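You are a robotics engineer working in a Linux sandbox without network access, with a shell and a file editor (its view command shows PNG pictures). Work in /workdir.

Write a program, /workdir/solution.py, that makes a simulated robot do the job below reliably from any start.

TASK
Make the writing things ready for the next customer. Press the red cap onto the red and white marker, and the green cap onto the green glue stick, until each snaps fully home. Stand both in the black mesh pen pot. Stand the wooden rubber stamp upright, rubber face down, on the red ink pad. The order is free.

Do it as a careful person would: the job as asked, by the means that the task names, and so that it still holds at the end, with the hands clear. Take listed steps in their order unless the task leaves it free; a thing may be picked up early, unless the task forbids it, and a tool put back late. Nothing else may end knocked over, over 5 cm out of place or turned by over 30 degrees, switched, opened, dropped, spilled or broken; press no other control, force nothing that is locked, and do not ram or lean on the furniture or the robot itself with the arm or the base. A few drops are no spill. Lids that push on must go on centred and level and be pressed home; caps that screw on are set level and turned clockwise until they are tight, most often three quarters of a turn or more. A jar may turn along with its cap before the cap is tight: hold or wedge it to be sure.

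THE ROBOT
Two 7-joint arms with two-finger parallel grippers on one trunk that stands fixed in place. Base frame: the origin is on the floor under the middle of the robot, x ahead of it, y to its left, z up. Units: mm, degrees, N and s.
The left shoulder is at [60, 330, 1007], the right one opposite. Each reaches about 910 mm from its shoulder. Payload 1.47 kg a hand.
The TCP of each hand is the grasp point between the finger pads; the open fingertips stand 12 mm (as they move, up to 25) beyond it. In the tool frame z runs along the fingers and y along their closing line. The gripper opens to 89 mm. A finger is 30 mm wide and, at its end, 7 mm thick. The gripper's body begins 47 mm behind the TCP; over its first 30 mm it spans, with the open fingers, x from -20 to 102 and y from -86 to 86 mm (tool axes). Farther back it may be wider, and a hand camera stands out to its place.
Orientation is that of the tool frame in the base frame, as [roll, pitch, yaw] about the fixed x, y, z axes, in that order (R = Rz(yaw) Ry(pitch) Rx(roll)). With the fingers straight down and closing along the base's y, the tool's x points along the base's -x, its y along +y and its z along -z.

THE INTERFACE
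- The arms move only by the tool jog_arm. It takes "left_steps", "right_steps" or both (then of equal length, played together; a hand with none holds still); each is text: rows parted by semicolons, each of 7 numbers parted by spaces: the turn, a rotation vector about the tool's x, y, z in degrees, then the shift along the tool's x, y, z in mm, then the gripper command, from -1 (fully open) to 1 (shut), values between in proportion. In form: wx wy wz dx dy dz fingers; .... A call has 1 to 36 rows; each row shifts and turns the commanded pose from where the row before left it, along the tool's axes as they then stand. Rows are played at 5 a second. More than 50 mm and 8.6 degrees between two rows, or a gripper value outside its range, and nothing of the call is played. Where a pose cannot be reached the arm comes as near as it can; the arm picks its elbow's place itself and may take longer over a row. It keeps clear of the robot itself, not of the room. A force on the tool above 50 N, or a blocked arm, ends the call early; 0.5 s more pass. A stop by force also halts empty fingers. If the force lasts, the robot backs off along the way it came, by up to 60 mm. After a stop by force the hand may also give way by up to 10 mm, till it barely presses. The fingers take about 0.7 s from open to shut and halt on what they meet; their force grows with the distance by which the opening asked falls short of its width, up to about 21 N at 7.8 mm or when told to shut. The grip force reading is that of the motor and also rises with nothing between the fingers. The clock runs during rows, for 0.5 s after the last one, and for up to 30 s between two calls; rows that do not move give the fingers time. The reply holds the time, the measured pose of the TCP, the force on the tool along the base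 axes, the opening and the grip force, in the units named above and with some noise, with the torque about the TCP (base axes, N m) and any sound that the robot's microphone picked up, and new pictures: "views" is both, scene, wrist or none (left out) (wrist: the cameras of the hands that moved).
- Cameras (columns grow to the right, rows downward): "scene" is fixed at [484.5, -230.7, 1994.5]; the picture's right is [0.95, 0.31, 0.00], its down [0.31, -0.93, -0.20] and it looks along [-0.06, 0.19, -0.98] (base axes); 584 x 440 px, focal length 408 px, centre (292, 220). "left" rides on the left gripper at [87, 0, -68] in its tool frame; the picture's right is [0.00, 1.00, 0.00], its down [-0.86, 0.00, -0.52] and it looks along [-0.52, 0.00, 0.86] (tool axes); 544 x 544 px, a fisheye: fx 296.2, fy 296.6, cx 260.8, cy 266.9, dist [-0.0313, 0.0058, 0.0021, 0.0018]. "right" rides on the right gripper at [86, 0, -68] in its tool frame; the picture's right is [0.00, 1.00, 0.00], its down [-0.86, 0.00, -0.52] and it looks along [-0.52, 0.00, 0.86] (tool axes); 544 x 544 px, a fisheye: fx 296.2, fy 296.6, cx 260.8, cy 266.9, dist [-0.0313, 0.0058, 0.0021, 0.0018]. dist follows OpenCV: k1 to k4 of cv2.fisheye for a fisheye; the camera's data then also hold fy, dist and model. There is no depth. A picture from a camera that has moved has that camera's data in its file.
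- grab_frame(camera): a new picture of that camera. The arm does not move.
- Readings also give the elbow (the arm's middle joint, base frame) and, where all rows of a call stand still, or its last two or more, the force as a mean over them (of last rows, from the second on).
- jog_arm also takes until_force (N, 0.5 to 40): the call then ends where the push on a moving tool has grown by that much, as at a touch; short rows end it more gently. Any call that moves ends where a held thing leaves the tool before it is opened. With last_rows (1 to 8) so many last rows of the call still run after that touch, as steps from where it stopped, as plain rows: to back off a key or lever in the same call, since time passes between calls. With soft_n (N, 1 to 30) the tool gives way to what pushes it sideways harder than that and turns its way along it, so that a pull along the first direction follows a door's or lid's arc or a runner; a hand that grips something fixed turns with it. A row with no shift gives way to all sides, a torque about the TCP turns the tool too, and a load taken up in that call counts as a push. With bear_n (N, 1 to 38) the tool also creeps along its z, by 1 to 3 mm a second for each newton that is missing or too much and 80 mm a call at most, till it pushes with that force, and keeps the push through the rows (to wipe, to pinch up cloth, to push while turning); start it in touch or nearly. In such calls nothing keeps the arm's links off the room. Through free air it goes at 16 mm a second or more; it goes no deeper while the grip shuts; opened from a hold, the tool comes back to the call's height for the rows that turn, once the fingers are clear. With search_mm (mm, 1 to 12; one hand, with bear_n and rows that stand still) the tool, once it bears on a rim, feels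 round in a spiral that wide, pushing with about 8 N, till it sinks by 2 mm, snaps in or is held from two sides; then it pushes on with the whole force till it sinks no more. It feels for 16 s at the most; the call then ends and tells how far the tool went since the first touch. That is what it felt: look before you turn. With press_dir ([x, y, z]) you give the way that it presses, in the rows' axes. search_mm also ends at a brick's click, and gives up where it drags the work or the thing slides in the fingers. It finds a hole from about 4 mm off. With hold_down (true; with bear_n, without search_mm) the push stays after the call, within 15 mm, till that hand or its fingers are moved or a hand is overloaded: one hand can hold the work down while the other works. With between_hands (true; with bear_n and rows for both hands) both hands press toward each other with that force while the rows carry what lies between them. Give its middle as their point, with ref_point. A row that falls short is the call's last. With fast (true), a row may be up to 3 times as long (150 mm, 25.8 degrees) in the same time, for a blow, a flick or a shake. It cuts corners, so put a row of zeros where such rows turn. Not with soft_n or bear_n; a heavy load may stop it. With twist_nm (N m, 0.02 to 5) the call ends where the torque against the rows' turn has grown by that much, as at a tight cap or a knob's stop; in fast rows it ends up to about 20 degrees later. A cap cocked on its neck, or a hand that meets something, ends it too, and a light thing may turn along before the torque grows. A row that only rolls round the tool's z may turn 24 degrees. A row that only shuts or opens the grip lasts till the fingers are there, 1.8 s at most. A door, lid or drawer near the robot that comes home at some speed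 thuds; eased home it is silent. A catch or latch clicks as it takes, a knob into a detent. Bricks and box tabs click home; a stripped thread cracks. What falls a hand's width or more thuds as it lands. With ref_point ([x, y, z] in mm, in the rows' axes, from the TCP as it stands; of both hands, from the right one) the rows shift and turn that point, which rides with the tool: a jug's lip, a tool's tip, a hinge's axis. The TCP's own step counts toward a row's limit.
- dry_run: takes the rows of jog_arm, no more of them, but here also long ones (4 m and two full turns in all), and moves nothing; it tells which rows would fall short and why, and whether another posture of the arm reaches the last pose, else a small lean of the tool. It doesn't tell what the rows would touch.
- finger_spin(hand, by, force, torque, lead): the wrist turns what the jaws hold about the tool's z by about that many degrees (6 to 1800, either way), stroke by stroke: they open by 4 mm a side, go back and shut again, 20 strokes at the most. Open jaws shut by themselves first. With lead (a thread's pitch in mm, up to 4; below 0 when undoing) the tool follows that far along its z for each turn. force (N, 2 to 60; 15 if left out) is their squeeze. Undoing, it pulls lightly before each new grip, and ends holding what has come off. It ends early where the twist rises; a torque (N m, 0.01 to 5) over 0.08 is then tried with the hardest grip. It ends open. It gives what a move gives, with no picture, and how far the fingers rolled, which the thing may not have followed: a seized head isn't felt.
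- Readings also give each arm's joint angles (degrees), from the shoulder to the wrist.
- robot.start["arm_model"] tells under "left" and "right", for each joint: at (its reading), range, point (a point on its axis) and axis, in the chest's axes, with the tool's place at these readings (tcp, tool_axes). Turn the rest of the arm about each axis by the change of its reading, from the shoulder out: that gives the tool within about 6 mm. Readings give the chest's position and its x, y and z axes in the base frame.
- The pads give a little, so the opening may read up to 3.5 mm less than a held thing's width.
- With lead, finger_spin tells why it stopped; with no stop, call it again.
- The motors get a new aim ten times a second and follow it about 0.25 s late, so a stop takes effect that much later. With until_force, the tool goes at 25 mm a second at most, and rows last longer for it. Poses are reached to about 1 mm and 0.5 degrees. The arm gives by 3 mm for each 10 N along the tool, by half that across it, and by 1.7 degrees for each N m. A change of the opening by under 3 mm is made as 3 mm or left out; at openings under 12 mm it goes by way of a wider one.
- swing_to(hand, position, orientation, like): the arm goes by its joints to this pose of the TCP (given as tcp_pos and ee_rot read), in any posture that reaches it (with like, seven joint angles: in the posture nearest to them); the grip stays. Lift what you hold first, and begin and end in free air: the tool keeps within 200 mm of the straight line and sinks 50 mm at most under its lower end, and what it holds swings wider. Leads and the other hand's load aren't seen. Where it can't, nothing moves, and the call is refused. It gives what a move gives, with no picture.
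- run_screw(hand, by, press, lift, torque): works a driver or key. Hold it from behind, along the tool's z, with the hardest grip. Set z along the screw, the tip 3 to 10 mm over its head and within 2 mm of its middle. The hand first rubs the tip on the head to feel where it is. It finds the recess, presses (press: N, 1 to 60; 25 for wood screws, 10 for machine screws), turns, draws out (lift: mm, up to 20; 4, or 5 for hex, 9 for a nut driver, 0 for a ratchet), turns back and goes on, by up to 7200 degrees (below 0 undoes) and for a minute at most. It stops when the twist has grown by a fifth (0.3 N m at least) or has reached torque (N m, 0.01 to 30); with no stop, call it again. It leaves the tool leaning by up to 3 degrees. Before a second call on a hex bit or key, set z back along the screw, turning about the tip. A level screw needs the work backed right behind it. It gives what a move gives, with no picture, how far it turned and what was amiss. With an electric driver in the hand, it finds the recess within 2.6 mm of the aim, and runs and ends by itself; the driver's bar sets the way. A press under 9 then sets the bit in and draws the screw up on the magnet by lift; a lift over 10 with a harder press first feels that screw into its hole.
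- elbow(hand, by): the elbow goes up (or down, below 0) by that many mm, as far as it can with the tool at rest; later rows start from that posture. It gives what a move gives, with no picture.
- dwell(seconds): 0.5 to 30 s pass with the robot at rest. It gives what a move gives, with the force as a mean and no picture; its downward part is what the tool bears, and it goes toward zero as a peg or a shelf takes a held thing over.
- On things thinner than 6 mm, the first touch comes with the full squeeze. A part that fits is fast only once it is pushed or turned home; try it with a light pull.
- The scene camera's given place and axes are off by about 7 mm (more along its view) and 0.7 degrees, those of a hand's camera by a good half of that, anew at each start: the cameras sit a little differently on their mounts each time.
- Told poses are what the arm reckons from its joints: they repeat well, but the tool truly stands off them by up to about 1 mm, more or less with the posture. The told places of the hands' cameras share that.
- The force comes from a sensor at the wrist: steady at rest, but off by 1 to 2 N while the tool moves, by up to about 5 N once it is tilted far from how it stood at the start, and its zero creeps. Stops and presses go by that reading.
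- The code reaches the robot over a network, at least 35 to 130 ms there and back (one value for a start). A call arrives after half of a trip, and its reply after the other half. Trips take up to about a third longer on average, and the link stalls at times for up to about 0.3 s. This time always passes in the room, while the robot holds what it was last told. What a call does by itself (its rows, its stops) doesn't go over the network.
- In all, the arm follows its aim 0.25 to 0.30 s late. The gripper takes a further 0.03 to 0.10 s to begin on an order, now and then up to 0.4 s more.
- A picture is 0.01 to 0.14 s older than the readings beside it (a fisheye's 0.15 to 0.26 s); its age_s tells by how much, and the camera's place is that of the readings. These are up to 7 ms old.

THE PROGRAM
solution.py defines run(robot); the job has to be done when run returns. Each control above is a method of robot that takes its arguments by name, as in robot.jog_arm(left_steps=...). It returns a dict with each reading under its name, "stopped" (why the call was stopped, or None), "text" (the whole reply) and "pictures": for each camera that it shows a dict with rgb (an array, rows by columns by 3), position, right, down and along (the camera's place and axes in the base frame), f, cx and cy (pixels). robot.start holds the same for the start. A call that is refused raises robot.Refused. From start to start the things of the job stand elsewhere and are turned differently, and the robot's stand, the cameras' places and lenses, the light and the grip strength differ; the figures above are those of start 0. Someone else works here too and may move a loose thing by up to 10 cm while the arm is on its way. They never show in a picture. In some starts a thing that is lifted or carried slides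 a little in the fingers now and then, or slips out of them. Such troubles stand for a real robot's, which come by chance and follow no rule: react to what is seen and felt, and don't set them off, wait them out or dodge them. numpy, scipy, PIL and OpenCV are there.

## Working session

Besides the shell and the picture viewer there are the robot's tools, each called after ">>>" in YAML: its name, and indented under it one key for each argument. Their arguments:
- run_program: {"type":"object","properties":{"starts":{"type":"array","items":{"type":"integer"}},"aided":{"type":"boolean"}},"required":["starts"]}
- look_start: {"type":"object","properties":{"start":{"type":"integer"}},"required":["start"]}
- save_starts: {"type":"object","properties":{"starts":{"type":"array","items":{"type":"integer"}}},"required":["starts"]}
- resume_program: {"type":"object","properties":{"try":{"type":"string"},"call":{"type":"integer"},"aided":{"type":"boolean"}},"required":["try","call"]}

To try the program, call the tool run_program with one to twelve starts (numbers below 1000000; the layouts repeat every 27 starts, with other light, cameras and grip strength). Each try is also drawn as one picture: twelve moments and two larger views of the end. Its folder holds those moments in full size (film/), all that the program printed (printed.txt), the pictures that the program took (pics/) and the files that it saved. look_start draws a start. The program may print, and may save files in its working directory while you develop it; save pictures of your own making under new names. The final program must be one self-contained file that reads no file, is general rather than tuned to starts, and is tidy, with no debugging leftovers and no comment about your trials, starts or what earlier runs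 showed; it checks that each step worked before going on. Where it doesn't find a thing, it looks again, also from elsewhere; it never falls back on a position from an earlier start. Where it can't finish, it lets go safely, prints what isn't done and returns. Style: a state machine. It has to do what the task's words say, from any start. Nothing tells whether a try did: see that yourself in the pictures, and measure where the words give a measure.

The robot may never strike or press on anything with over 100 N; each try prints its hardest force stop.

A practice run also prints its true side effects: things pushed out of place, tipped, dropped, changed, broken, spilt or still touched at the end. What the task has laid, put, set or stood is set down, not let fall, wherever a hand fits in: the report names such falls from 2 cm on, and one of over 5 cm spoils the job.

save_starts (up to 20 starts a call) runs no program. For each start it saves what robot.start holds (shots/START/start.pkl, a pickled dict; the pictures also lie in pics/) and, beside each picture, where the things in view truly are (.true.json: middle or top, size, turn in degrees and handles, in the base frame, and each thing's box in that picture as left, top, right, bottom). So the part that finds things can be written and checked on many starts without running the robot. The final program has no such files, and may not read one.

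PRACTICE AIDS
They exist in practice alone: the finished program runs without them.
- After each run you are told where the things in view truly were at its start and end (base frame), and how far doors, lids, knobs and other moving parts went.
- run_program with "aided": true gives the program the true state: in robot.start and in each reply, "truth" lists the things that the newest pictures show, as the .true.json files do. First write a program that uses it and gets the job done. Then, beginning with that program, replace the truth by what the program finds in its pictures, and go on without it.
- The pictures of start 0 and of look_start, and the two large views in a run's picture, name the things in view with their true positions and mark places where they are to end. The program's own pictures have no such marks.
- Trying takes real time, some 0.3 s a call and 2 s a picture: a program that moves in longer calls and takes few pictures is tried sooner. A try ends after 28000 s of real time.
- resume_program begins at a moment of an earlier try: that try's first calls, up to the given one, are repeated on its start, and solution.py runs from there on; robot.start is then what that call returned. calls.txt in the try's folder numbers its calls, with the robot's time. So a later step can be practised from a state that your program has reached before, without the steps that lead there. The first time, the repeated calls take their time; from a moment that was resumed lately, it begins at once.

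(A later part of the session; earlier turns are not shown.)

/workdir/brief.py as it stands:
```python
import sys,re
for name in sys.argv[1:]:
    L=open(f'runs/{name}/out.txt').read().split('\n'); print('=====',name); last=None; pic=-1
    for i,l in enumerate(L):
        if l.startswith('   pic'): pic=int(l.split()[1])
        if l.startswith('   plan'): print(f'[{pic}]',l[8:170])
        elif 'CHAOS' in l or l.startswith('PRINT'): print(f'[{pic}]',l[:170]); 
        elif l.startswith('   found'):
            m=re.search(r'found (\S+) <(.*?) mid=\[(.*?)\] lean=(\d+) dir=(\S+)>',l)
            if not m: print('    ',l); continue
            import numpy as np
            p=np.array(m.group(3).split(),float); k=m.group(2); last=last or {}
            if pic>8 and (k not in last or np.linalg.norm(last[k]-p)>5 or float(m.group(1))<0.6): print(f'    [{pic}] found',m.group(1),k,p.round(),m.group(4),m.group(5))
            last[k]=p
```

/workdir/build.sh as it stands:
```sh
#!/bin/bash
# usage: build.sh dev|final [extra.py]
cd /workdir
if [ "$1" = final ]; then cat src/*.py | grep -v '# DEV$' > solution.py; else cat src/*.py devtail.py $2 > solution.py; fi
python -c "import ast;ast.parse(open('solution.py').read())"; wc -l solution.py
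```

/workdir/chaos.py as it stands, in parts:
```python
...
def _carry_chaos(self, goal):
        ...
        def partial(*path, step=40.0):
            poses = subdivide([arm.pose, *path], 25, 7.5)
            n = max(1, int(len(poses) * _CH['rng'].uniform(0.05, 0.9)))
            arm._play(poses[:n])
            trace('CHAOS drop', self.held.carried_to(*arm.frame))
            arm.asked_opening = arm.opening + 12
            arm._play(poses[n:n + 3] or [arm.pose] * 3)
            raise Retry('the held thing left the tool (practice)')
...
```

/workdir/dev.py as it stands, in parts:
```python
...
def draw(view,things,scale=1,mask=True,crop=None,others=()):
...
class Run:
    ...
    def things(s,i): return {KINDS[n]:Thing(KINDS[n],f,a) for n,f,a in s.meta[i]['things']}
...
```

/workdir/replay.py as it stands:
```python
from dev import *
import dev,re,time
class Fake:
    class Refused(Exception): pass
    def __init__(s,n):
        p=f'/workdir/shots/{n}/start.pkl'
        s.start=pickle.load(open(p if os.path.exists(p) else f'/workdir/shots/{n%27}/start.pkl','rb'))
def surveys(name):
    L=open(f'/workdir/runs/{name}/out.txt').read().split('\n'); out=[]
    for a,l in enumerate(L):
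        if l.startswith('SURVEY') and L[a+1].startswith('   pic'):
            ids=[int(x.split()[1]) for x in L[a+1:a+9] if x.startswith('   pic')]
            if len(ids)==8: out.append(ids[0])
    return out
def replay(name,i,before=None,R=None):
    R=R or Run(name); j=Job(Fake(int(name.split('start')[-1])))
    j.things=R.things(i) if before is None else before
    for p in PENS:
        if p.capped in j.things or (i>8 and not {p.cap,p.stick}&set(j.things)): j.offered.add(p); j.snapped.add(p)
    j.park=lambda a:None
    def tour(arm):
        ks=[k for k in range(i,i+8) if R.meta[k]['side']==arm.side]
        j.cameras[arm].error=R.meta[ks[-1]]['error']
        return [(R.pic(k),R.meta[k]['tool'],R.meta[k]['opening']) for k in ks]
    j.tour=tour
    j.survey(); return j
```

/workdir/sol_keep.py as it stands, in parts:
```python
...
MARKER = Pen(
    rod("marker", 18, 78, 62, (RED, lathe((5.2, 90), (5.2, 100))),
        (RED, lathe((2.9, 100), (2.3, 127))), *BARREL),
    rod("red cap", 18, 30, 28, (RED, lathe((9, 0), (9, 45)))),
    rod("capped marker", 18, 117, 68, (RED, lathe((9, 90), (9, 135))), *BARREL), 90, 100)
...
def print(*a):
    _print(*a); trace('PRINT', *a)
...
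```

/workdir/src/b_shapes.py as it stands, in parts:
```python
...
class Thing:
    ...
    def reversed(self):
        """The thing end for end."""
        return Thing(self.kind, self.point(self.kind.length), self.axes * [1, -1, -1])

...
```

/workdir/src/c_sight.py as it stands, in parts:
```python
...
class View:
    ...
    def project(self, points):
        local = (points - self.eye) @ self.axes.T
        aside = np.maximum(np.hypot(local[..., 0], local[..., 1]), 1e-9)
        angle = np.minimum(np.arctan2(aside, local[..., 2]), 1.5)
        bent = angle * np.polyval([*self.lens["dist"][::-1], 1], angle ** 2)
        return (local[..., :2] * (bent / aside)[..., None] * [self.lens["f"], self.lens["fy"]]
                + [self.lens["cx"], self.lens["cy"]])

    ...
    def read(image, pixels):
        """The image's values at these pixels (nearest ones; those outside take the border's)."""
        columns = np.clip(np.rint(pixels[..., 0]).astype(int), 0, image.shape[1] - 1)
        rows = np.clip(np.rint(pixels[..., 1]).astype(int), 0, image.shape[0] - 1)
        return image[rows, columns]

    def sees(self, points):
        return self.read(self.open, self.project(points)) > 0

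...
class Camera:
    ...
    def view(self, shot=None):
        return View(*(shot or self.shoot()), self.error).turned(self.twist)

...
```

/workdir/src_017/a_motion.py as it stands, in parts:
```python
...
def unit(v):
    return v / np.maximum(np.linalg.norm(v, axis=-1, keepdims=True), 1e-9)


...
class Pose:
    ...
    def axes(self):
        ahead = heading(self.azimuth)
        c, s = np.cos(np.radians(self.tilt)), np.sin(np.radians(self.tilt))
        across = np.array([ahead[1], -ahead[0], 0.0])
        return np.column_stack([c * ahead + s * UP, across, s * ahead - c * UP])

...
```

View /workdir/v/m.png

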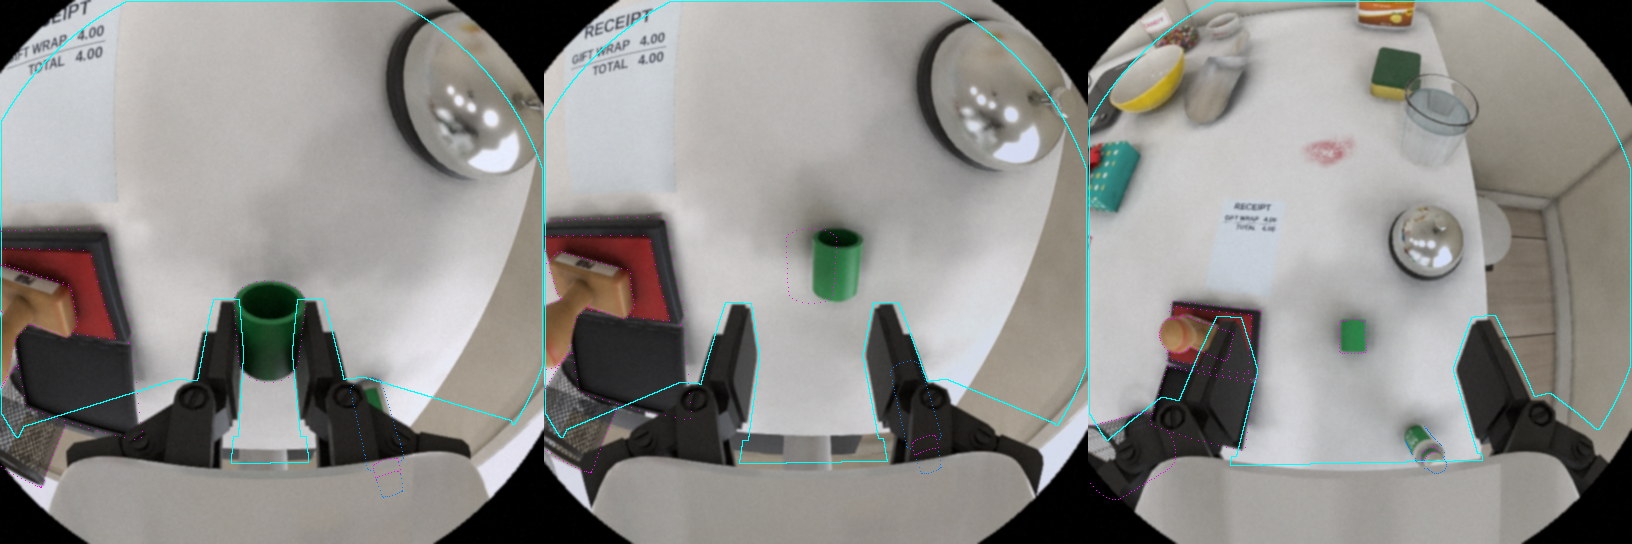

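```bash
cd /workdir && sed -i 's/subdivide(\[arm.pose, \*path\], 25, 7.5)/subdivide([arm.pose, *path], step, 7.5)/; s/uniform(0.05, 0.9)/uniform(0.05, 1.0)/' chaos.py
./build.sh dev chaos.py
```

```text
1760 solution.py
```

>>> run_program:
  starts: [54,55,56,57,58,59,60,61,62,63,64,65]

```text
start 54: the program ran to its end; ended at 497 s after 306 calls; force stops 0; side effects: none; picture: runs/022_start54/film.png
truly, at the start (base frame, mm): marker middle [437.0, 100.0, 919.0], turned -90.0 degrees; pen pot middle [534.0, -28.0, 959.0], turned 27.0 degrees; glue stick middle [392.0, -68.0, 954.0], turned -23.0 degrees; rubber stamp middle [779.0, -328.0, 949.0], turned 176.0 degrees; ink pad middle [572.0, -282.0, 917.0], turned 165.0 degrees; marker cap middle [420.0, 200.0, 932.0], turned -90.0 degrees; glue stick cap middle [430.0, -250.0, 925.0], turned -90.0 degrees; scribbled gift card middle [645.0, 130.0, 910.0], turned -102.0 degrees; ink pad lid middle [553.0, -352.0, 936.0], turned to 150.0 degrees (shut 0.0, open 150.0); gift card middle [640.0, 260.0, 910.0], turned -88.0 degrees
truly, at the end (base frame, mm): marker middle [556.0, -17.0, 977.0], turned -158.0 degrees; pen pot middle [534.0, -28.0, 959.0], turned 27.0 degrees; glue stick middle [528.0, -31.0, 958.0], turned -28.0 degrees; rubber stamp middle [574.0, -282.0, 963.0], turned 166.0 degrees; ink pad middle [572.0, -282.0, 917.0], turned 165.0 degrees; ink pad lid middle [553.0, -352.0, 936.0], turned to 150.0 degrees (shut 0.0, open 150.0); box lid middle [675.0, 410.0, 1005.0], turned -86.0 degrees; bell plunger middle [660.0, -410.0, 966.0], slid to -0.0 (shut 0.0, open 4.0); gift box middle [675.0, 410.0, 958.0], turned -86.0 degrees; desk bell middle [660.0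, -410.0, 933.0], turned -90.0 degrees
truly, parts that move: ink pad lid turns from 0 (shut) to 150 (open) degrees: 150 at the start, 150 to 150 on the way, 150 at the end; bell plunger slides from 0 (shut) to 4 (open) mm: -0 at the start, -0 to -0 on the way, -0 at the end; toy car front wheels turns from 0 (shut) to 360 (open) degrees: -0 at the start, -0 to -0 on the way, -0 at the end; candy scale tare button slides from 0 (shut) to 2 (open) mm: -0 at the start, -0 to -0 on the way, -0 at the end; toy car rear wheels turns from 0 (shut) to 360 (open) degrees: -0 at the start, -0 to -0 on the way, -0 at the end; top right unit drawer slides from 0 (shut) to 475 (open) mm: 0 at the start, 0 to 0 on the way, 0 at the end
Starting over from a fresh look: the held thing left the tool (practice).
The writing things are ready.

start 55: the program ran to its end; ended at 746 s after 436 calls; force stops 0; side effects: none; picture: runs/022_start55/film.png
truly, at the start (base frame, mm): marker middle [487.0, 100.0, 919.0], turned -90.0 degrees; pen pot middle [596.0, -46.0, 959.0], turned -99.0 degrees; glue stick middle [572.0, -255.0, 954.0], turned 0.0 degrees; rubber stamp middle [895.0, -261.0, 949.0], turned -129.0 degrees; ink pad middle [767.0, -82.0, 917.0], turned 92.0 degrees; marker cap middle [470.0, 200.0, 932.0], turned -90.0 degrees; glue stick cap middle [480.0, -250.0, 925.0], turned -90.0 degrees; scribbled gift card middle [695.0, 130.0, 910.0], turned -102.0 degrees
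truly, at the end (base frame, mm): marker middle [578.0, -56.0, 977.0], turned -149.0 degrees; pen pot middle [596.0, -46.0, 959.0], turned -99.0 degrees; glue stick middle [604.0, -42.0, 958.0], turned 20.0 degrees; rubber stamp middle [767.0, -83.0, 963.0], turned -100.0 degrees; ink pad middle [767.0, -82.0, 917.0], turned 92.0 degrees; box lid middle [725.0, 410.0, 1005.0], turned -86.0 degrees; bell plunger middle [710.0, -410.0, 966.0], slid to -0.0 (shut 0.0, open 4.0); gift box middle [725.0, 410.0, 958.0], turned -86.0 degrees; desk bell middle [710.0, -410.0, 933.0], turned -90.0 degrees
truly, parts that move: bell plunger slides from 0 (shut) to 4 (open) mm: -0 at the start, -0 to -0 on the way, -0 at the end; toy car front wheels turns from 0 (shut) to 360 (open) degrees: -0 at the start, -0 to -0 on the way, -0 at the end; ink pad lid turns from 0 (shut) to 150 (open) degrees: 150 at the start, 150 to 150 on the way, 150 at the end; top right unit drawer slides from 0 (shut) to 475 (open) mm: 0 at the start, 0 to 0 on the way, 0 at the end; spray bottle trigger turns from 0 (shut) to 20 (open) degrees: -0 at the start, -0 to -0 on the way, -0 at the end; candy scale tare button slides from 0 (shut) to 2 (open) mm: -0 at the start, -0 to -0 on the way, -0 at the end; second right unit drawer slides from 0 (shut) to 475 (open) mm: 0 at the start, 0 to 0 on the way, 0 at the end; toy car rear wheels turns from 0 (shut) to 360 (open) degrees: -0 at the start, -0 to -0 on the way, -0 at the end
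Starting over from a fresh look: the marker has shifted in the fingers.
Starting over from a fresh look: the held thing left the tool (practice).
Starting over from a fresh look: the held thing left the tool (practice).
The writing things are ready.

start 56: the program ran to its end; ended at 714 s after 428 calls; force stops 0; side effects: none; picture: runs/022_start56/film.png
truly, at the start (base frame, mm): marker middle [698.0, 222.0, 919.0], turned -135.0 degrees; pen pot middle [588.0, 78.0, 959.0], turned -177.0 degrees; glue stick middle [475.0, -106.0, 954.0], turned -167.0 degrees; rubber stamp middle [793.0, -409.0, 949.0], turned 139.0 degrees; ink pad middle [710.0, -62.0, 917.0], turned -11.0 degrees; bell plunger middle [495.0, -297.0, 966.0], slid to -0.0 (shut 0.0, open 4.0); glue stick cap middle [445.0, -21.0, 925.0], turned -135.0 degrees; desk bell middle [495.0, -297.0, 933.0], turned -135.0 degrees; receipt card middle [633.0, -152.0, 910.0], turned -139.0 degrees; tumbler middle [580.0, -396.0, 956.0], turned -135.0 degrees
truly, at the end (base frame, mm): marker middle [609.0, 65.0, 977.0], turned 73.0 degrees; pen pot middle [588.0, 78.0, 959.0], turned -177.0 degrees; glue stick middle [582.0, 82.0, 958.0], turned 48.0 degrees; rubber stamp middle [710.0, -63.0, 963.0], turned 167.0 degrees; ink pad middle [710.0, -62.0, 917.0], turned -11.0 degrees; bell plunger middle [495.0, -297.0, 966.0], slid to -0.0 (shut 0.0, open 4.0); tumbler middle [580.0, -396.0, 956.0], turned -135.0 degrees; desk bell middle [495.0, -297.0, 933.0], turned -135.0 degrees; sponge middle [693.0, -467.0, 926.0]
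truly, parts that move: bell plunger slides from 0 (shut) to 4 (open) mm: -0 at the start, -0 to -0 on the way, -0 at the end; ink pad lid turns from 0 (shut) to 150 (open) degrees: 150 at the start, 150 to 150 on the way, 150 at the end; spray bottle trigger turns from 0 (shut) to 20 (open) degrees: -0 at the start, -0 to -0 on the way, -0 at the end; top right unit drawer slides from 0 (shut) to 475 (open) mm: 0 at the start, 0 to 0 on the way, 0 at the end
Starting over from a fresh look: the right arm stopped: stopped in row 7 (right hand): the held thing left the tool; the commanded pose is now the measured one.
Starting over from a fresh look: the held thing left the tool (practice).
Starting over from a fresh look: the held thing left the tool (practice).
The writing things are ready.

start 57: the program ran to its end; ended at 648 s after 384 calls; force stops 0; side effects: none; picture: runs/022_start57/film.png
truly, at the start (base frame, mm): marker middle [437.0, 150.0, 919.0], turned -90.0 degrees; pen pot middle [525.0, -227.0, 959.0], turned 111.0 degrees; glue stick middle [532.0, -113.0, 954.0], turned -160.0 degrees; rubber stamp middle [550.0, -49.0, 949.0], turned 149.0 degrees; ink pad middle [578.0, 41.0, 917.0], turned -5.0 degrees; marker cap middle [420.0, 250.0, 932.0], turned -90.0 degrees; glue stick cap middle [430.0, -200.0, 925.0], turned -90.0 degrees; ink pad lid middle [585.0, 113.0, 936.0], turned to 150.0 degrees (shut 0.0, open 150.0); scribbled gift card middle [645.0, 180.0, 910.0], turned -102.0 degrees
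truly, at the end (base frame, mm): marker middle [508.0, -237.0, 977.0], turned 106.0 degrees; pen pot middle [525.0, -227.0, 959.0], turned 111.0 degrees; glue stick middle [533.0, -222.0, 958.0], turned -157.0 degrees; rubber stamp middle [579.0, 41.0, 963.0], turned 165.0 degrees; ink pad middle [578.0, 41.0, 917.0], turned -5.0 degrees; marker cap middle [508.0, -237.0, 1027.0], turned 126.0 degrees; glue stick cap middle [533.0, -222.0, 996.0], turned 142.0 degrees; box lid middle [675.0, 460.0, 1005.0], turned -86.0 degrees; bell plunger middle [660.0, -360.0, 966.0], slid to -0.0 (shut 0.0, open 4.0); gift box middle [675.0, 460.0, 958.0], turned -86.0 degrees; desk bell middle [660.0, -360.0, 933.0], turned -90.0 degrees; gift card middle [640.0, 310.0, 910.0], turned -88.0 degrees
truly, parts that move: ink pad lid turns from 0 (shut) to 150 (open) degrees: 150 at the start, 150 to 150 on the way, 150 at the end; bell plunger slides from 0 (shut) to 4 (open) mm: -0 at the start, -0 to -0 on the way, -0 at the end; candy scale tare button slides from 0 (shut) to 2 (open) mm: -0 at the start, -0 to -0 on the way, -0 at the end; toy car front wheels turns from 0 (shut) to 360 (open) degrees: -0 at the start, -0 to -0 on the way, -0 at the end; spray bottle trigger turns from 0 (shut) to 20 (open) degrees: -0 at the start, -0 to -0 on the way, -0 at the end; top right unit drawer slides from 0 (shut) to 475 (open) mm: 0 at the start, 0 to 0 on the way, 0 at the end
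Starting over from a fresh look: the held thing left the tool (practice).
Starting over from a fresh look: the held thing left the tool (practice).
The writing things are ready.

start 58: the program ran to its end; ended at 792 s after 460 calls; force stops 0; side effects: none; picture: runs/022_start58/film.png
truly, at the start (base frame, mm): marker middle [437.0, 150.0, 919.0], turned -90.0 degrees; pen pot middle [389.0, 17.0, 959.0], turned 150.0 degrees; glue stick middle [427.0, -281.0, 954.0], turned -107.0 degrees; rubber stamp middle [917.0, -190.0, 949.0], turned 36.0 degrees; ink pad middle [571.0, -20.0, 917.0], turned -82.0 degrees; marker cap middle [420.0, 250.0, 932.0], turned -90.0 degrees; glue stick cap middle [430.0, -200.0, 925.0], turned -90.0 degrees; ink pad lid middle [642.0, -9.0, 936.0], turned to 150.0 degrees (shut 0.0, open 150.0); scribbled gift card middle [645.0, 180.0, 910.0], turned -102.0 degrees
truly, at the end (base frame, mm): marker middle [371.0, 6.0, 977.0], turned -83.0 degrees; pen pot middle [389.0, 17.0, 959.0], turned 150.0 degrees; glue stick middle [398.0, 22.0, 958.0], turned -83.0 degrees; rubber stamp middle [572.0, -21.0, 963.0], turned 87.0 degrees; ink pad middle [571.0, -20.0, 917.0], turned -82.0 degrees; box lid middle [675.0, 460.0, 1005.0], turned -86.0 degrees; bell plunger middle [660.0, -360.0, 966.0], slid to -0.0 (shut 0.0, open 4.0); gift box middle [675.0, 460.0, 958.0], turned -86.0 degrees; desk bell middle [660.0, -360.0, 933.0], turned -90.0 degrees; gift card middle [640.0, 310.0, 910.0], turned -88.0 degrees
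truly, parts that move: ink pad lid turns from 0 (shut) to 150 (open) degrees: 150 at the start, 150 to 150 on the way, 150 at the end; bell plunger slides from 0 (shut) to 4 (open) mm: -0 at the start, -0 to -0 on the way, -0 at the end; candy scale tare button slides from 0 (shut) to 2 (open) mm: -0 at the start, -0 to -0 on the way, -0 at the end; toy car front wheels turns from 0 (shut) to 360 (open) degrees: -0 at the start, -0 to -0 on the way, -0 at the end; spray bottle trigger turns from 0 (shut) to 20 (open) degrees: -0 at the start, -0 to -0 on the way, -0 at the end; top right unit drawer slides from 0 (shut) to 475 (open) mm: 0 at the start, 0 to 0 on the way, 0 at the end
Starting over from a fresh look: the held thing left the tool (practice).
Starting over from a fresh look: the ink pad is not where it was.
Starting over from a fresh look: the held thing left the tool (practice).
The writing things are ready.

start 59: the program ran to its end; ended at 624 s after 384 calls; force stops 0; side effects: none; picture: runs/022_start59/film.png
truly, at the start (base frame, mm): marker middle [437.0, 200.0, 919.0], turned -90.0 degrees; pen pot middle [546.0, 81.0, 959.0], turned -138.0 degrees; glue stick middle [477.0, -224.0, 954.0], turned -138.0 degrees; rubber stamp middle [870.0, -194.0, 949.0], turned -155.0 degrees; ink pad middle [565.0, -189.0, 917.0], turned 3.0 degrees; glue stick cap middle [430.0, -150.0, 925.0], turned -90.0 degrees; marker cap middle [420.0, 300.0, 932.0], turned -90.0 degrees; ink pad lid middle [561.0, -117.0, 936.0], turned to 150.0 degrees (shut 0.0, open 150.0); scribbled gift card middle [645.0, 230.0, 910.0], turned -102.0 degrees; bell plunger middle [660.0, -310.0, 966.0], slid to -0.0 (shut 0.0, open 4.0)
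truly, at the end (base frame, mm): marker middle [528.0, 92.0, 977.0], turned -2.0 degrees; pen pot middle [546.0, 81.0, 959.0], turned -138.0 degrees; glue stick middle [552.0, 76.0, 958.0], turned 149.0 degrees; rubber stamp middle [565.0, -188.0, 963.0], turned -164.0 degrees; ink pad middle [565.0, -189.0, 917.0], turned 3.0 degrees; box lid middle [675.0, 510.0, 1005.0], turned -86.0 degrees; bell plunger middle [660.0, -310.0, 966.0], slid to -0.0 (shut 0.0, open 4.0); gift box middle [675.0, 510.0, 958.0], turned -86.0 degrees; gift card middle [640.0, 360.0, 910.0], turned -88.0 degrees; marker cap middle [528.0, 92.0, 1027.0], turned 168.0 degrees; desk bell middle [660.0, -310.0, 933.0], turned -90.0 degrees
truly, parts that move: ink pad lid turns from 0 (shut) to 150 (open) degrees: 150 at the start, 150 to 150 on the way, 150 at the end; bell plunger slides from 0 (shut) to 4 (open) mm: -0 at the start, -0 to -0 on the way, -0 at the end; candy scale tare button slides from 0 (shut) to 2 (open) mm: -0 at the start, -0 to -0 on the way, -0 at the end; spray bottle trigger turns from 0 (shut) to 20 (open) degrees: -0 at the start, -0 to -0 on the way, -0 at the end; top right unit drawer slides from 0 (shut) to 475 (open) mm: 0 at the start, 0 to 0 on the way, 0 at the end
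Starting over from a fresh look: the held thing left the tool (practice).
Starting over from a fresh look: the held thing left the tool (practice).
The writing things are ready.

start 60: the program ran to its end; ended at 531 s after 330 calls; force stops 0; side effects: none; picture: runs/022_start60/film.png
truly, at the start (base frame, mm): marker middle [437.0, 200.0, 919.0], turned -90.0 degrees; pen pot middle [387.0, 49.0, 959.0], turned -34.0 degrees; glue stick middle [550.0, -238.0, 954.0], turned 25.0 degrees; rubber stamp middle [570.0, -77.0, 949.0], turned 106.0 degrees; ink pad middle [679.0, -7.0, 917.0], turned 78.0 degrees; glue stick cap middle [430.0, -150.0, 925.0], turned -90.0 degrees; marker cap middle [420.0, 300.0, 932.0], turned -90.0 degrees
truly, at the end (base frame, mm): marker middle [367.0, 35.0, 977.0], turned 166.0 degrees; pen pot middle [387.0, 49.0, 959.0], turned -34.0 degrees; glue stick middle [394.0, 54.0, 958.0], turned 48.0 degrees; rubber stamp middle [680.0, -7.0, 963.0], turned 77.0 degrees; ink pad middle [679.0, -7.0, 917.0], turned 78.0 degrees; box lid middle [675.0, 510.0, 1005.0], turned -86.0 degrees; bell plunger middle [660.0, -310.0, 966.0], slid to -0.0 (shut 0.0, open 4.0); gift box middle [675.0, 510.0, 958.0], turned -86.0 degrees; gift card middle [640.0, 360.0, 910.0], turned -88.0 degrees; desk bell middle [660.0, -310.0, 933.0], turned -90.0 degrees
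truly, parts that move: bell plunger slides from 0 (shut) to 4 (open) mm: -0 at the start, -0 to -0 on the way, -0 at the end; ink pad lid turns from 0 (shut) to 150 (open) degrees: 150 at the start, 150 to 150 on the way, 150 at the end; candy scale tare button slides from 0 (shut) to 2 (open) mm: -0 at the start, -0 to -0 on the way, -0 at the end; top right unit drawer slides from 0 (shut) to 475 (open) mm: 0 at the start, 0 to 0 on the way, 0 at the end; spray bottle trigger turns from 0 (shut) to 20 (open) degrees: -0 at the start, -0 to -0 on the way, -0 at the end; toy car front wheels turns from 0 (shut) to 360 (open) degrees: -0 at the start, -0 to -0 on the way, -0 at the end
Starting over from a fresh look: the held thing left the tool (practice).
The writing things are ready.

start 61: the program ran to its end; ended at 1250 s after 735 calls; force stops 0; side effects: none; picture: runs/022_start61/film.png
truly, at the start (base frame, mm): marker middle [698.0, 222.0, 919.0], turned -135.0 degrees; pen pot middle [525.0, -93.0, 959.0], turned 136.0 degrees; glue stick middle [702.0, 46.0, 954.0], turned -153.0 degrees; rubber stamp middle [723.0, -262.0, 949.0], turned 90.0 degrees; ink pad middle [645.0, -27.0, 917.0], turned -85.0 degrees; glue stick cap middle [445.0, -21.0, 925.0], turned -135.0 degrees; bell plunger middle [495.0, -297.0, 966.0], slid to -0.0 (shut 0.0, open 4.0); desk bell middle [495.0, -297.0, 933.0], turned -135.0 degrees
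truly, at the end (base frame, mm): marker middle [510.0, -101.0, 977.0], turned -123.0 degrees; pen pot middle [525.0, -92.0, 959.0], turned 136.0 degrees; glue stick middle [534.0, -87.0, 958.0], turned -167.0 degrees; rubber stamp middle [645.0, -28.0, 963.0], turned 95.0 degrees; ink pad middle [645.0, -27.0, 917.0], turned -85.0 degrees; bell plunger middle [495.0, -297.0, 966.0], slid to -0.0 (shut 0.0, open 4.0); tumbler middle [580.0, -396.0, 956.0], turned -135.0 degrees; desk bell middle [495.0, -297.0, 933.0], turned -135.0 degrees; marker cap middle [510.0, -101.0, 1027.0], turned -124.0 degrees; sponge middle [693.0, -467.0, 926.0]; glue stick cap middle [534.0, -87.0, 996.0], turned -171.0 degrees
truly, parts that move: bell plunger slides from 0 (shut) to 4 (open) mm: -0 at the start, -0 to -0 on the way, -0 at the end; ink pad lid turns from 0 (shut) to 150 (open) degrees: 150 at the start, 150 to 150 on the way, 150 at the end; spray bottle trigger turns from 0 (shut) to 20 (open) degrees: -0 at the start, -0 to -0 on the way, -0 at the end; top right unit drawer slides from 0 (shut) to 475 (open) mm: 0 at the start, 0 to 0 on the way, 0 at the end
Starting over from a fresh look: the glue stick seems to have been moved.
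Starting over from a fresh look: the held thing left the tool (practice).
Starting over from a fresh look: the left arm stopped: stopped in row 7 (left hand): the held thing left the tool; the commanded pose is now the measured one.
Starting over from a fresh look: the held thing left the tool (practice).
Starting over from a fresh look: the left arm stopped: stopped in row 26 (left hand): the held thing left the tool; the commanded pose is now the measured one.
Starting over from a fresh look: the left arm stopped: stopped in row 8 (left hand): the held thing left the tool; the commanded pose is now the measured one.
The writing things are ready.

start 62: the program ran to its end; ended at 613 s after 368 calls; force stops 0; side effects: none; picture: runs/022_start62/film.png
truly, at the start (base frame, mm): marker middle [437.0, 200.0, 919.0], turned -90.0 degrees; pen pot middle [401.0, -65.0, 959.0], turned 118.0 degrees; glue stick middle [554.0, -32.0, 954.0], turned 2.0 degrees; rubber stamp middle [777.0, 33.0, 949.0], turned -117.0 degrees; ink pad middle [670.0, -20.0, 917.0], turned -8.0 degrees; marker cap middle [420.0, 300.0, 932.0], turned -90.0 degrees; glue stick cap middle [430.0, -150.0, 925.0], turned -90.0 degrees
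truly, at the end (base frame, mm): marker middle [384.0, -77.0, 977.0], turned 163.0 degrees; pen pot middle [401.0, -65.0, 959.0], turned 118.0 degrees; glue stick middle [408.0, -61.0, 958.0], turned 10.0 degrees; rubber stamp middle [671.0, -20.0, 963.0], turned 176.0 degrees; ink pad middle [670.0, -20.0, 917.0], turned -8.0 degrees; box lid middle [675.0, 510.0, 1005.0], turned -86.0 degrees; bell plunger middle [660.0, -310.0, 966.0], slid to -0.0 (shut 0.0, open 4.0); gift box middle [675.0, 510.0, 958.0], turned -86.0 degrees; marker cap middle [384.0, -77.0, 1027.0], turned -59.0 degrees; gift card middle [640.0, 360.0, 910.0], turned -88.0 degrees; desk bell middle [660.0, -310.0, 933.0], turned -90.0 degrees; glue stick cap middle [408.0, -61.0, 996.0], turned -123.0 degrees
truly, parts that move: bell plunger slides from 0 (shut) to 4 (open) mm: -0 at the start, -0 to -0 on the way, -0 at the end; ink pad lid turns from 0 (shut) to 150 (open) degrees: 150 at the start, 150 to 150 on the way, 150 at the end; candy scale tare button slides from 0 (shut) to 2 (open) mm: -0 at the start, -0 to -0 on the way, -0 at the end; top right unit drawer slides from 0 (shut) to 475 (open) mm: 0 at the start, 0 to 0 on the way, 0 at the end
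Starting over from a fresh look: the held thing left the tool (practice).
Starting over from a fresh look: the held thing left the tool (practice).
The writing things are ready.

start 63: the program ran to its end; ended at 646 s after 381 calls; force stops 0; side effects: none; picture: runs/022_start63/film.png
truly, at the start (base frame, mm): marker middle [698.0, 151.0, 919.0], turned -135.0 degrees; pen pot middle [583.0, 62.0, 959.0], turned -50.0 degrees; glue stick middle [535.0, -190.0, 954.0], turned 64.0 degrees; rubber stamp middle [795.0, -392.0, 949.0], turned -154.0 degrees; ink pad middle [730.0, -71.0, 917.0], turned 13.0 degrees; glue stick cap middle [445.0, -92.0, 925.0], turned -135.0 degrees; bell plunger middle [495.0, -368.0, 966.0], slid to -0.0 (shut 0.0, open 4.0); desk bell middle [495.0, -368.0, 933.0], turned -135.0 degrees; receipt card middle [633.0, -223.0, 910.0], turned -139.0 degrees
truly, at the end (base frame, mm): marker middle [568.0, 51.0, 977.0], turned -157.0 degrees; pen pot middle [584.0, 62.0, 959.0], turned -50.0 degrees; glue stick middle [592.0, 68.0, 958.0], turned 84.0 degrees; rubber stamp middle [731.0, -71.0, 963.0], turned -158.0 degrees; ink pad middle [730.0, -71.0, 917.0], turned 13.0 degrees; bell plunger middle [495.0, -368.0, 966.0], slid to -0.0 (shut 0.0, open 4.0); desk bell middle [495.0, -368.0, 933.0], turned -135.0 degrees; tumbler middle [580.0, -467.0, 956.0], turned -135.0 degrees
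truly, parts that move: bell plunger slides from 0 (shut) to 4 (open) mm: -0 at the start, -0 to -0 on the way, -0 at the end; ink pad lid turns from 0 (shut) to 150 (open) degrees: 150 at the start, 150 to 150 on the way, 150 at the end; top right unit drawer slides from 0 (shut) to 475 (open) mm: 0 at the start, 0 to 0 on the way, 0 at the end; second right unit drawer slides from 0 (shut) to 475 (open) mm: 0 at the start, 0 to 0 on the way, 0 at the end; spray bottle trigger turns from 0 (shut) to 20 (open) degrees: -0 at the start, -0 to -0 on the way, -0 at the end
Starting over from a fresh look: the held thing left the tool (practice).
Starting over from a fresh look: the held thing left the tool (practice).
The writing things are ready.

start 64: the program ran to its end; ended at 580 s after 356 calls; force stops 0; side effects: none; picture: runs/022_start64/film.png
truly, at the start (base frame, mm): marker middle [487.0, 150.0, 919.0], turned -90.0 degrees; pen pot middle [533.0, -36.0, 959.0], turned -77.0 degrees; glue stick middle [429.0, 70.0, 954.0], turned 82.0 degrees; rubber stamp middle [781.0, 0.0, 949.0], turned -79.0 degrees; ink pad middle [667.0, 48.0, 917.0], turned 94.0 degrees; glue stick cap middle [480.0, -200.0, 925.0], turned -90.0 degrees; marker cap middle [470.0, 250.0, 932.0], turned -90.0 degrees; ink pad lid middle [595.0, 43.0, 936.0], turned to 150.0 degrees (shut 0.0, open 150.0)
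truly, at the end (base frame, mm): marker middle [516.0, -46.0, 977.0], turned -150.0 degrees; pen pot middle [533.0, -36.0, 959.0], turned -77.0 degrees; glue stick middle [540.0, -30.0, 958.0], turned 59.0 degrees; rubber stamp middle [670.0, 48.0, 963.0], turned -87.0 degrees; ink pad middle [667.0, 48.0, 917.0], turned 94.0 degrees; box lid middle [725.0, 460.0, 1005.0], turned -86.0 degrees; bell plunger middle [710.0, -360.0, 966.0], slid to -0.0 (shut 0.0, open 4.0); gift box middle [725.0, 460.0, 958.0], turned -86.0 degrees
truly, parts that move: ink pad lid turns from 0 (shut) to 150 (open) degrees: 150 at the start, 150 to 150 on the way, 150 at the end; bell plunger slides from 0 (shut) to 4 (open) mm: -0 at the start, -0 to -0 on the way, -0 at the end; candy scale tare button slides from 0 (shut) to 2 (open) mm: -0 at the start, -0 to -0 on the way, -0 at the end; top right unit drawer slides from 0 (shut) to 475 (open) mm: 0 at the start, 0 to 0 on the way, 0 at the end; second right unit drawer slides from 0 (shut) to 475 (open) mm: 0 at the start, 0 to 0 on the way, 0 at the end; toy car front wheels turns from 0 (shut) to 360 (open) degrees: -0 at the start, -0 to -0 on the way, -0 at the end
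Starting over from a fresh look: the held thing left the tool (practice).
Starting over from a fresh look: the held thing left the tool (practice).
The writing things are ready.

start 65: the program ran to its end; ended at 1034 s after 619 calls; force stops 0; side effects: none; picture: runs/022_start65/film.png
truly, at the start (base frame, mm): marker middle [437.0, 100.0, 919.0], turned -90.0 degrees; pen pot middle [379.0, 16.0, 959.0], turned -18.0 degrees; glue stick middle [549.0, -367.0, 954.0], turned -137.0 degrees; rubber stamp middle [798.0, -256.0, 949.0], turned 145.0 degrees; ink pad middle [582.0, -75.0, 917.0], turned 175.0 degrees; scribbled gift card middle [645.0, 130.0, 910.0], turned -102.0 degrees; marker cap middle [420.0, 200.0, 932.0], turned -90.0 degrees; ink pad lid middle [576.0, -147.0, 936.0], turned to 150.0 degrees (shut 0.0, open 150.0); wrapped gift middle [765.0, 80.0, 940.0], turned -98.0 degrees; glue stick cap middle [430.0, -250.0, 925.0], turned -90.0 degrees; gift card middle [640.0, 260.0, 910.0], turned -88.0 degrees; receipt card middle [655.0, -210.0, 910.0], turned -94.0 degrees; packing tape strip middle [775.0, 240.0, 911.0], turned -90.0 degrees; box lid middle [675.0, 410.0, 1005.0], turned -86.0 degrees; tape strip backing card middle [795.0, 240.0, 911.0], turned -90.0 degrees; packing tape strip middle [815.0, 240.0, 911.0], turned -90.0 degrees
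truly, at the end (base frame, mm): marker middle [512.0, 111.0, 974.0], turned -99.0 degrees; pen pot middle [379.0, 16.0, 959.0], turned -18.0 degrees; glue stick middle [388.0, 18.0, 958.0], turned -101.0 degrees; rubber stamp middle [582.0, -74.0, 963.0], turned 165.0 degrees; ink pad middle [582.0, -75.0, 917.0], turned 175.0 degrees; box lid middle [675.0, 410.0, 1005.0], turned -86.0 degrees; bell plunger middle [660.0, -410.0, 966.0], slid to -0.0 (shut 0.0, open 4.0); marker cap middle [512.0, 111.0, 1023.0], turned -91.0 degrees; gift box middle [675.0, 410.0, 958.0], turned -86.0 degrees; desk bell middle [660.0, -410.0, 933.0], turned -90.0 degrees
truly, parts that move: ink pad lid turns from 0 (shut) to 150 (open) degrees: 150 at the start, 150 to 150 on the way, 150 at the end; bell plunger slides from 0 (shut) to 4 (open) mm: -0 at the start, -0 to -0 on the way, -0 at the end; toy car front wheels turns from 0 (shut) to 360 (open) degrees: -0 at the start, -0 to -0 on the way, -0 at the end; candy scale tare button slides from 0 (shut) to 2 (open) mm: -0 at the start, -0 to -0 on the way, -0 at the end; top right unit drawer slides from 0 (shut) to 475 (open) mm: 0 at the start, 0 to 0 on the way, 0 at the end; toy car rear wheels turns from 0 (shut) to 360 (open) degrees: -0 at the start, -0 to -0 on the way, -0 at the end; spray bottle trigger turns from 0 (shut) to 20 (open) degrees: -0 at the start, -0 to -0 on the way, -0 at the end
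Starting over from a fresh look: the held thing left the tool (practice).
Starting over from a fresh look: the held thing left the tool (practice).
Starting over from a fresh look: the left arm stopped: stopped in row 12 (left hand): the held thing left the tool; the commanded pose is now the measured one.
Not done: the marker does not stand in the pot.
```

```bash
cd /workdir; python3 brief.py 022_start65; tail -45 runs/022_start65/out.txt | grep -v "   pic" | cut -c1-170; grep -h "pressed" runs/022*/out.txt | grep -v PRINT
```

```text
===== 022_start65
[7] cost=12 right stamp->ink pad upend=False leeway=8 w=31 take=([ 793.2 -256.3  982. ] az=6 tilt=24) put=([578.1 -76.8 996. ] az=26 tilt=24) 1
[12] cost=4 right green cap->glue stick upend=False leeway=8 w=25 take=([ 430.4 -250.3  944. ] az=12 tilt=0) put=([ 549.4 -367.  1021.5] az=-94 tilt=0) 1
[16] cost=15 right capped glue stick->pen pot upend=False leeway=8 w=25 take=([ 549.8 -367.6 1011. ] az=-4 tilt=0) put=([ 385.7   19.2 1015. ] az=32 tilt=0) 1
[21] cost=30 right marker->None upend=False leeway=8 w=18 take=([440.8  99.4 939.5] az=179 tilt=20) put=([486.9 107.6 939.5] az=76 tilt=20) 1
[24]    CHAOS drop <marker mid=[450.4 104.4 969.4] lean=90 dir=150>
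[24] PRINT Starting over from a fresh look: the held thing left the tool (practice).
    [32] found 0.81 stamp [583. -75. 963.] 0 -14
    [32] found 0.79 marker [454. 104. 919.] 90 150
    [32] found 0.98 capped glue stick [388.  18. 962.] 0 -4
[32] cost=41 right marker->None upend=False leeway=8 w=18 take=([459.8 100.7 939.8] az=150 tilt=40) put=([510.1 105.3 939.8] az=74 tilt=40) 1
[37] cost=14 left marker->None upend=True leeway=8 w=18 take=([515.1 117.  939.4] az=-106 tilt=45) put=([520.9 130.4 978.6] az=64 tilt=-45) 1
[42] cost=4 left red cap->marker upend=False leeway=8 w=18 take=([420.1 199.  952. ] az=-20 tilt=0) put=([ 511.6  110.4 1053.5] az=-116 tilt=0) 1
[45]    CHAOS drop <red cap mid=[ 483.3  138.2 1081.6] lean=0 dir=-76>
[45] PRINT Starting over from a fresh look: the held thing left the tool (practice).
    [53] found 0.90 red cap [491. 106. 919.] 90 110
    [53] found 0.94 marker [512. 111. 974.] 0 4
[53] cost=49 left red cap->None upend=False leeway=8 w=45 take=([488.5 105.2 939.5] az=20 tilt=20) put=([414.1 186.4 939.5] az=-52 tilt=20) 1
[58] cost=11 right red cap->None upend=True leeway=8 w=18 take=([405.3 177.8 939.4] az=38 tilt=45) put=([399.2 195.6 944.6] az=145 tilt=-45) 1
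[63] cost=10 left red cap->marker upend=False leeway=8 w=18 take=([413.6 184.7 951.7] az=-22 tilt=12) put=([ 510.2  111.9 1053.2] az=-26 tilt=12) 1
[66] PRINT Starting over from a fresh look: the left arm stopped: stopped in row 12 (left hand): the held thing left the tool; the commanded pose is now the measured one.
    [74] found 0.89 red cap [368. 205. 919.] 90 156
[74] cost=15 right red cap->None upend=False leeway=8 w=18 take=([373.1 202.6 935.9] az=-24 tilt=0) put=([413.6 189.  935.9] az=115 tilt=0) 1
[79] cost=11 left red cap->None upend=True leeway=8 w=18 take=([413.2 195.5 939.4] az=-65 tilt=45) put=([432.1 196.5 944.6] az=38 tilt=-45) 1
[84] cost=9 left red cap->None upend=True leeway=8 w=18 take=([434.4 187.2 945.7] az=8 tilt=-40) put=([426.4 192.  938.7] az=-142 tilt=50) 1
[89] cost=11 left red cap->None upend=True leeway=8 w=18 take=([401.8 184.3 939.4] az=37 tilt=45) put=([436.  211.9 944.6] az=11 tilt=-45) 1
[94] cost=16 left red cap->marker upend=False leeway=8 w=18 take=([410.8 209.3 951. ] az=-19 tilt=24) put=([ 507.8  112.7 1052.5] az=-26 tilt=24) 1
    [106] found 0.95 capped marker [512. 110. 978.] 0 2
[122] PRINT Not done: the marker does not stand in the pot.
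   options [[0.87]]
   found 0.87 <pen pot mid=[379.9  15.4 959. ] lean=0 dir=6>
   options [[0.71]]
   found 0.71 <ink pad mid=[582.8 -75.4 917. ] lean=0 dir=175>
   options [[0.77]]
   found 0.77 <stamp mid=[582.9 -74.7 963. ] lean=0 dir=-15>
   camera [-0.9 -0.4 -3.1] [-8. 21. -4.] 0.73
   camera [ 3.2 -0.3  0.2] [ 17.  65. -28.] 0.72
   options [[0.92]]
   found 0.92 <capped marker mid=[512.8 110.7 977.5] lean=0 dir=-2>
   options [[0.85]]
   found 0.85 <capped glue stick mid=[387.8  17.  962.5] lean=0 dir=12>
CHOOSE t=974 left ([ 400.  430. 1250.] az=15 tilt=31)
SURVEY t=974 left ([ 400.  430. 1250.] az=15 tilt=31)
   options [[0.75]]
   found 0.75 <pen pot mid=[380.2  15.3 959. ] lean=0 dir=-2>
   options [[0.72]]
   found 0.72 <ink pad mid=[582.9 -75.1 917. ] lean=0 dir=175>
   options [[0.77]]
   found 0.77 <stamp mid=[582.9 -75.  963. ] lean=0 dir=-14>
   camera [-0.9 -0.4 -3.1] [-2. 18. -3.] 0.73
   camera [ 3.2 -0.3  0.2] [ 20.  67. -28.] 0.72
   options [[0.94]]
   found 0.94 <capped marker mid=[512.6 110.8 977.5] lean=0 dir=5>
   options [[0.95]]
   found 0.95 <capped glue stick mid=[387.8  18.  962.5] lean=0 dir=-6>
CHOOSE t=1034 left ([ 400.  430. 1250.] az=15 tilt=31)
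REPORT t=1034 left ([ 400.  430. 1250.] az=15 tilt=31)
PRINT Not done: the marker does not stand in the pot.
   pressed snap -0.60 [-0.6  1.8 22.1] [ -0.7   2.5 -15. ] [-0.1  0.  -1.9]
   pressed snap -0.60 [-1.8  0.4 28.2] [ -0.3   3.6 -17.5] [ 0.7 -0.1 -1.5]
   pressed snap -0.90 [-1.5 -0.2 15.2] [ -1.3  -0.7 -12.5] [ 0.   0.3 -1.3]
   pressed snap -0.20 [ 0.2 -0.3 15.2] [ -0.7   1.7 -12.5] [ 0.8 -0.1 -1.4]
   pressed snap 1.00 [-0.5  1.9 16.9] [ -0.5   0.8 -15. ] [ 0.2  0.1 -1.6]
   pressed snap 0.70 [-0.2  0.1 18.1] [ -1.2   1.4 -15. ] [-0.2  0.1 -1.9]
   pressed snap -0.10 [-1.3 -1.4 18.3] [ -1.3  -1.2 -15. ] [ 0.5  0.3 -1.6]
   pressed snap -0.50 [-1.6  0.3 24.8] [ -2.1   1.8 -17.5] [ 0.4 -0.4 -1.6]
   pressed snap 0.20 [-1.1  0.7 11.6] [-0.7  0.3 -7.5] [ 0.   0.1 -1.3]
   pressed snap -0.30 [-0.8  0.2 19.4] [ -1.9  -0.1 -12.5] [ 0.2 -0.1 -1.7]
   pressed snap -0.30 [-1.3 -1.2 13.9] [ -0.9   0.3 -10. ] [ 0.1  0.1 -1.2]
   pressed snap -0.60 [-2.3  0.3 26.1] [ -3.    0.9 -17.5] [ 0.2  0.1 -1.9]
   pressed snap 0.10 [-3.8 -0.1 22.3] [ -1.6  -0.6 -17.5] [ 0.2  0.  -1.7]
   pressed snap -0.20 [-2.3  1.  24.2] [ -1.8   1.2 -17.5] [ 0.3 -0.2 -1.4]
   pressed snap -0.40 [-2.1 -0.1 19.1] [ -1.3   2.4 -15. ] [-0.  -0.5 -1.8]
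   pressed snap -0.50 [-0.6  1.9 25.8] [ -2.6  -0.5 -17.5] [ 0.   0.  -1.9]
   pressed snap -0.50 [ 0.1  0.7 18.6] [ -2.4  -1.8 -17.5] [ 0.3  0.4 -1.7]
   pressed snap -0.70 [-0.2  0.2 12.9] [ -1.5  -0.1 -10. ] [ 0.4  0.1 -1.9]
   pressed snap -0.40 [-2.7 -0.9 18.6] [ -1.8  -0.8 -15. ] [ 0.2 -0.1 -1.5]
   pressed snap -0.30 [-0.2  0.1 13.8] [ -1.4   1.5 -12.5] [-0.1 -0.2 -1.6]
   pressed snap -0.60 [-2.9  2.6 27.9] [ -1.9   0.9 -17.5] [ 0.2 -0.2 -1.6]
   pressed snap -0.60 [-1.5  0.6 26.1] [ -2.5   1.4 -17.5] [ 0.2  0.2 -1.6]
   pressed snap -0.80 [-1.9  0.2 22.1] [ -1.8   0.1 -17.5] [ 0.2 -0.1 -1.6]
   pressed snap 0.00 [-0.7  0.5 15.7] [ -1.    0.9 -10. ] [ 0.5  0.1 -1.4]
```

```bash
cd /workdir && cat > /tmp/t5.py <<'EOF'
import sys; sys.path.insert(0,'/workdir')
from replay import *
R=Run('022_start65'); T=R.things(75); cap=T[MARKER.cap]
ims=[]
for i in list(range(67,77))+[79,80]:
    v=R.view(i); c=R.things(i).get(MARKER.cap) if i>74 else cap
    c=c or cap
    out=[]
    for end in (c,c.reversed()):
        out.append((bool(v.sees(end.foot)), round(float(unit(end.foot-v.eye)@end.axes[:,2]),2), int(v.read(v.rgb,v.project(end.foot)).max())))
    print(i,out)
    im=draw(v,[],5,crop=(v.project(c.middle),30)); ims.append(im)
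cv2.imwrite('v/m.png',np.vstack([np.hstack(ims[:4]),np.hstack(ims[4:8]),np.hstack(ims[8:12])]))
EOF
python3 /tmp/t5.py
```

```text
67 [(True, -0.03, 163), (True, -0.07, 162)]
68 [(False, -0.64, 164), (False, 0.58, 163)]
69 [(False, -0.49, 56), (True, 0.4, 86)]
70 [(True, -0.29, 193), (True, 0.19, 133)]
71 [(False, -0.43, 196), (False, 0.37, 104)]
72 [(False, -0.76, 212), (True, 0.73, 58)]
73 [(True, -0.54, 197), (True, 0.47, 63)]
74 [(True, -0.31, 190), (True, 0.21, 133)]
75 [(True, -0.42, 187), (True, 0.28, 90)]
76 [(True, -0.66, 187), (True, 0.47, 37)]
79 [(True, -0.65, 185), (True, 0.47, 59)]
80 [(True, -0.09, 164), (True, -0.07, 175)]
```

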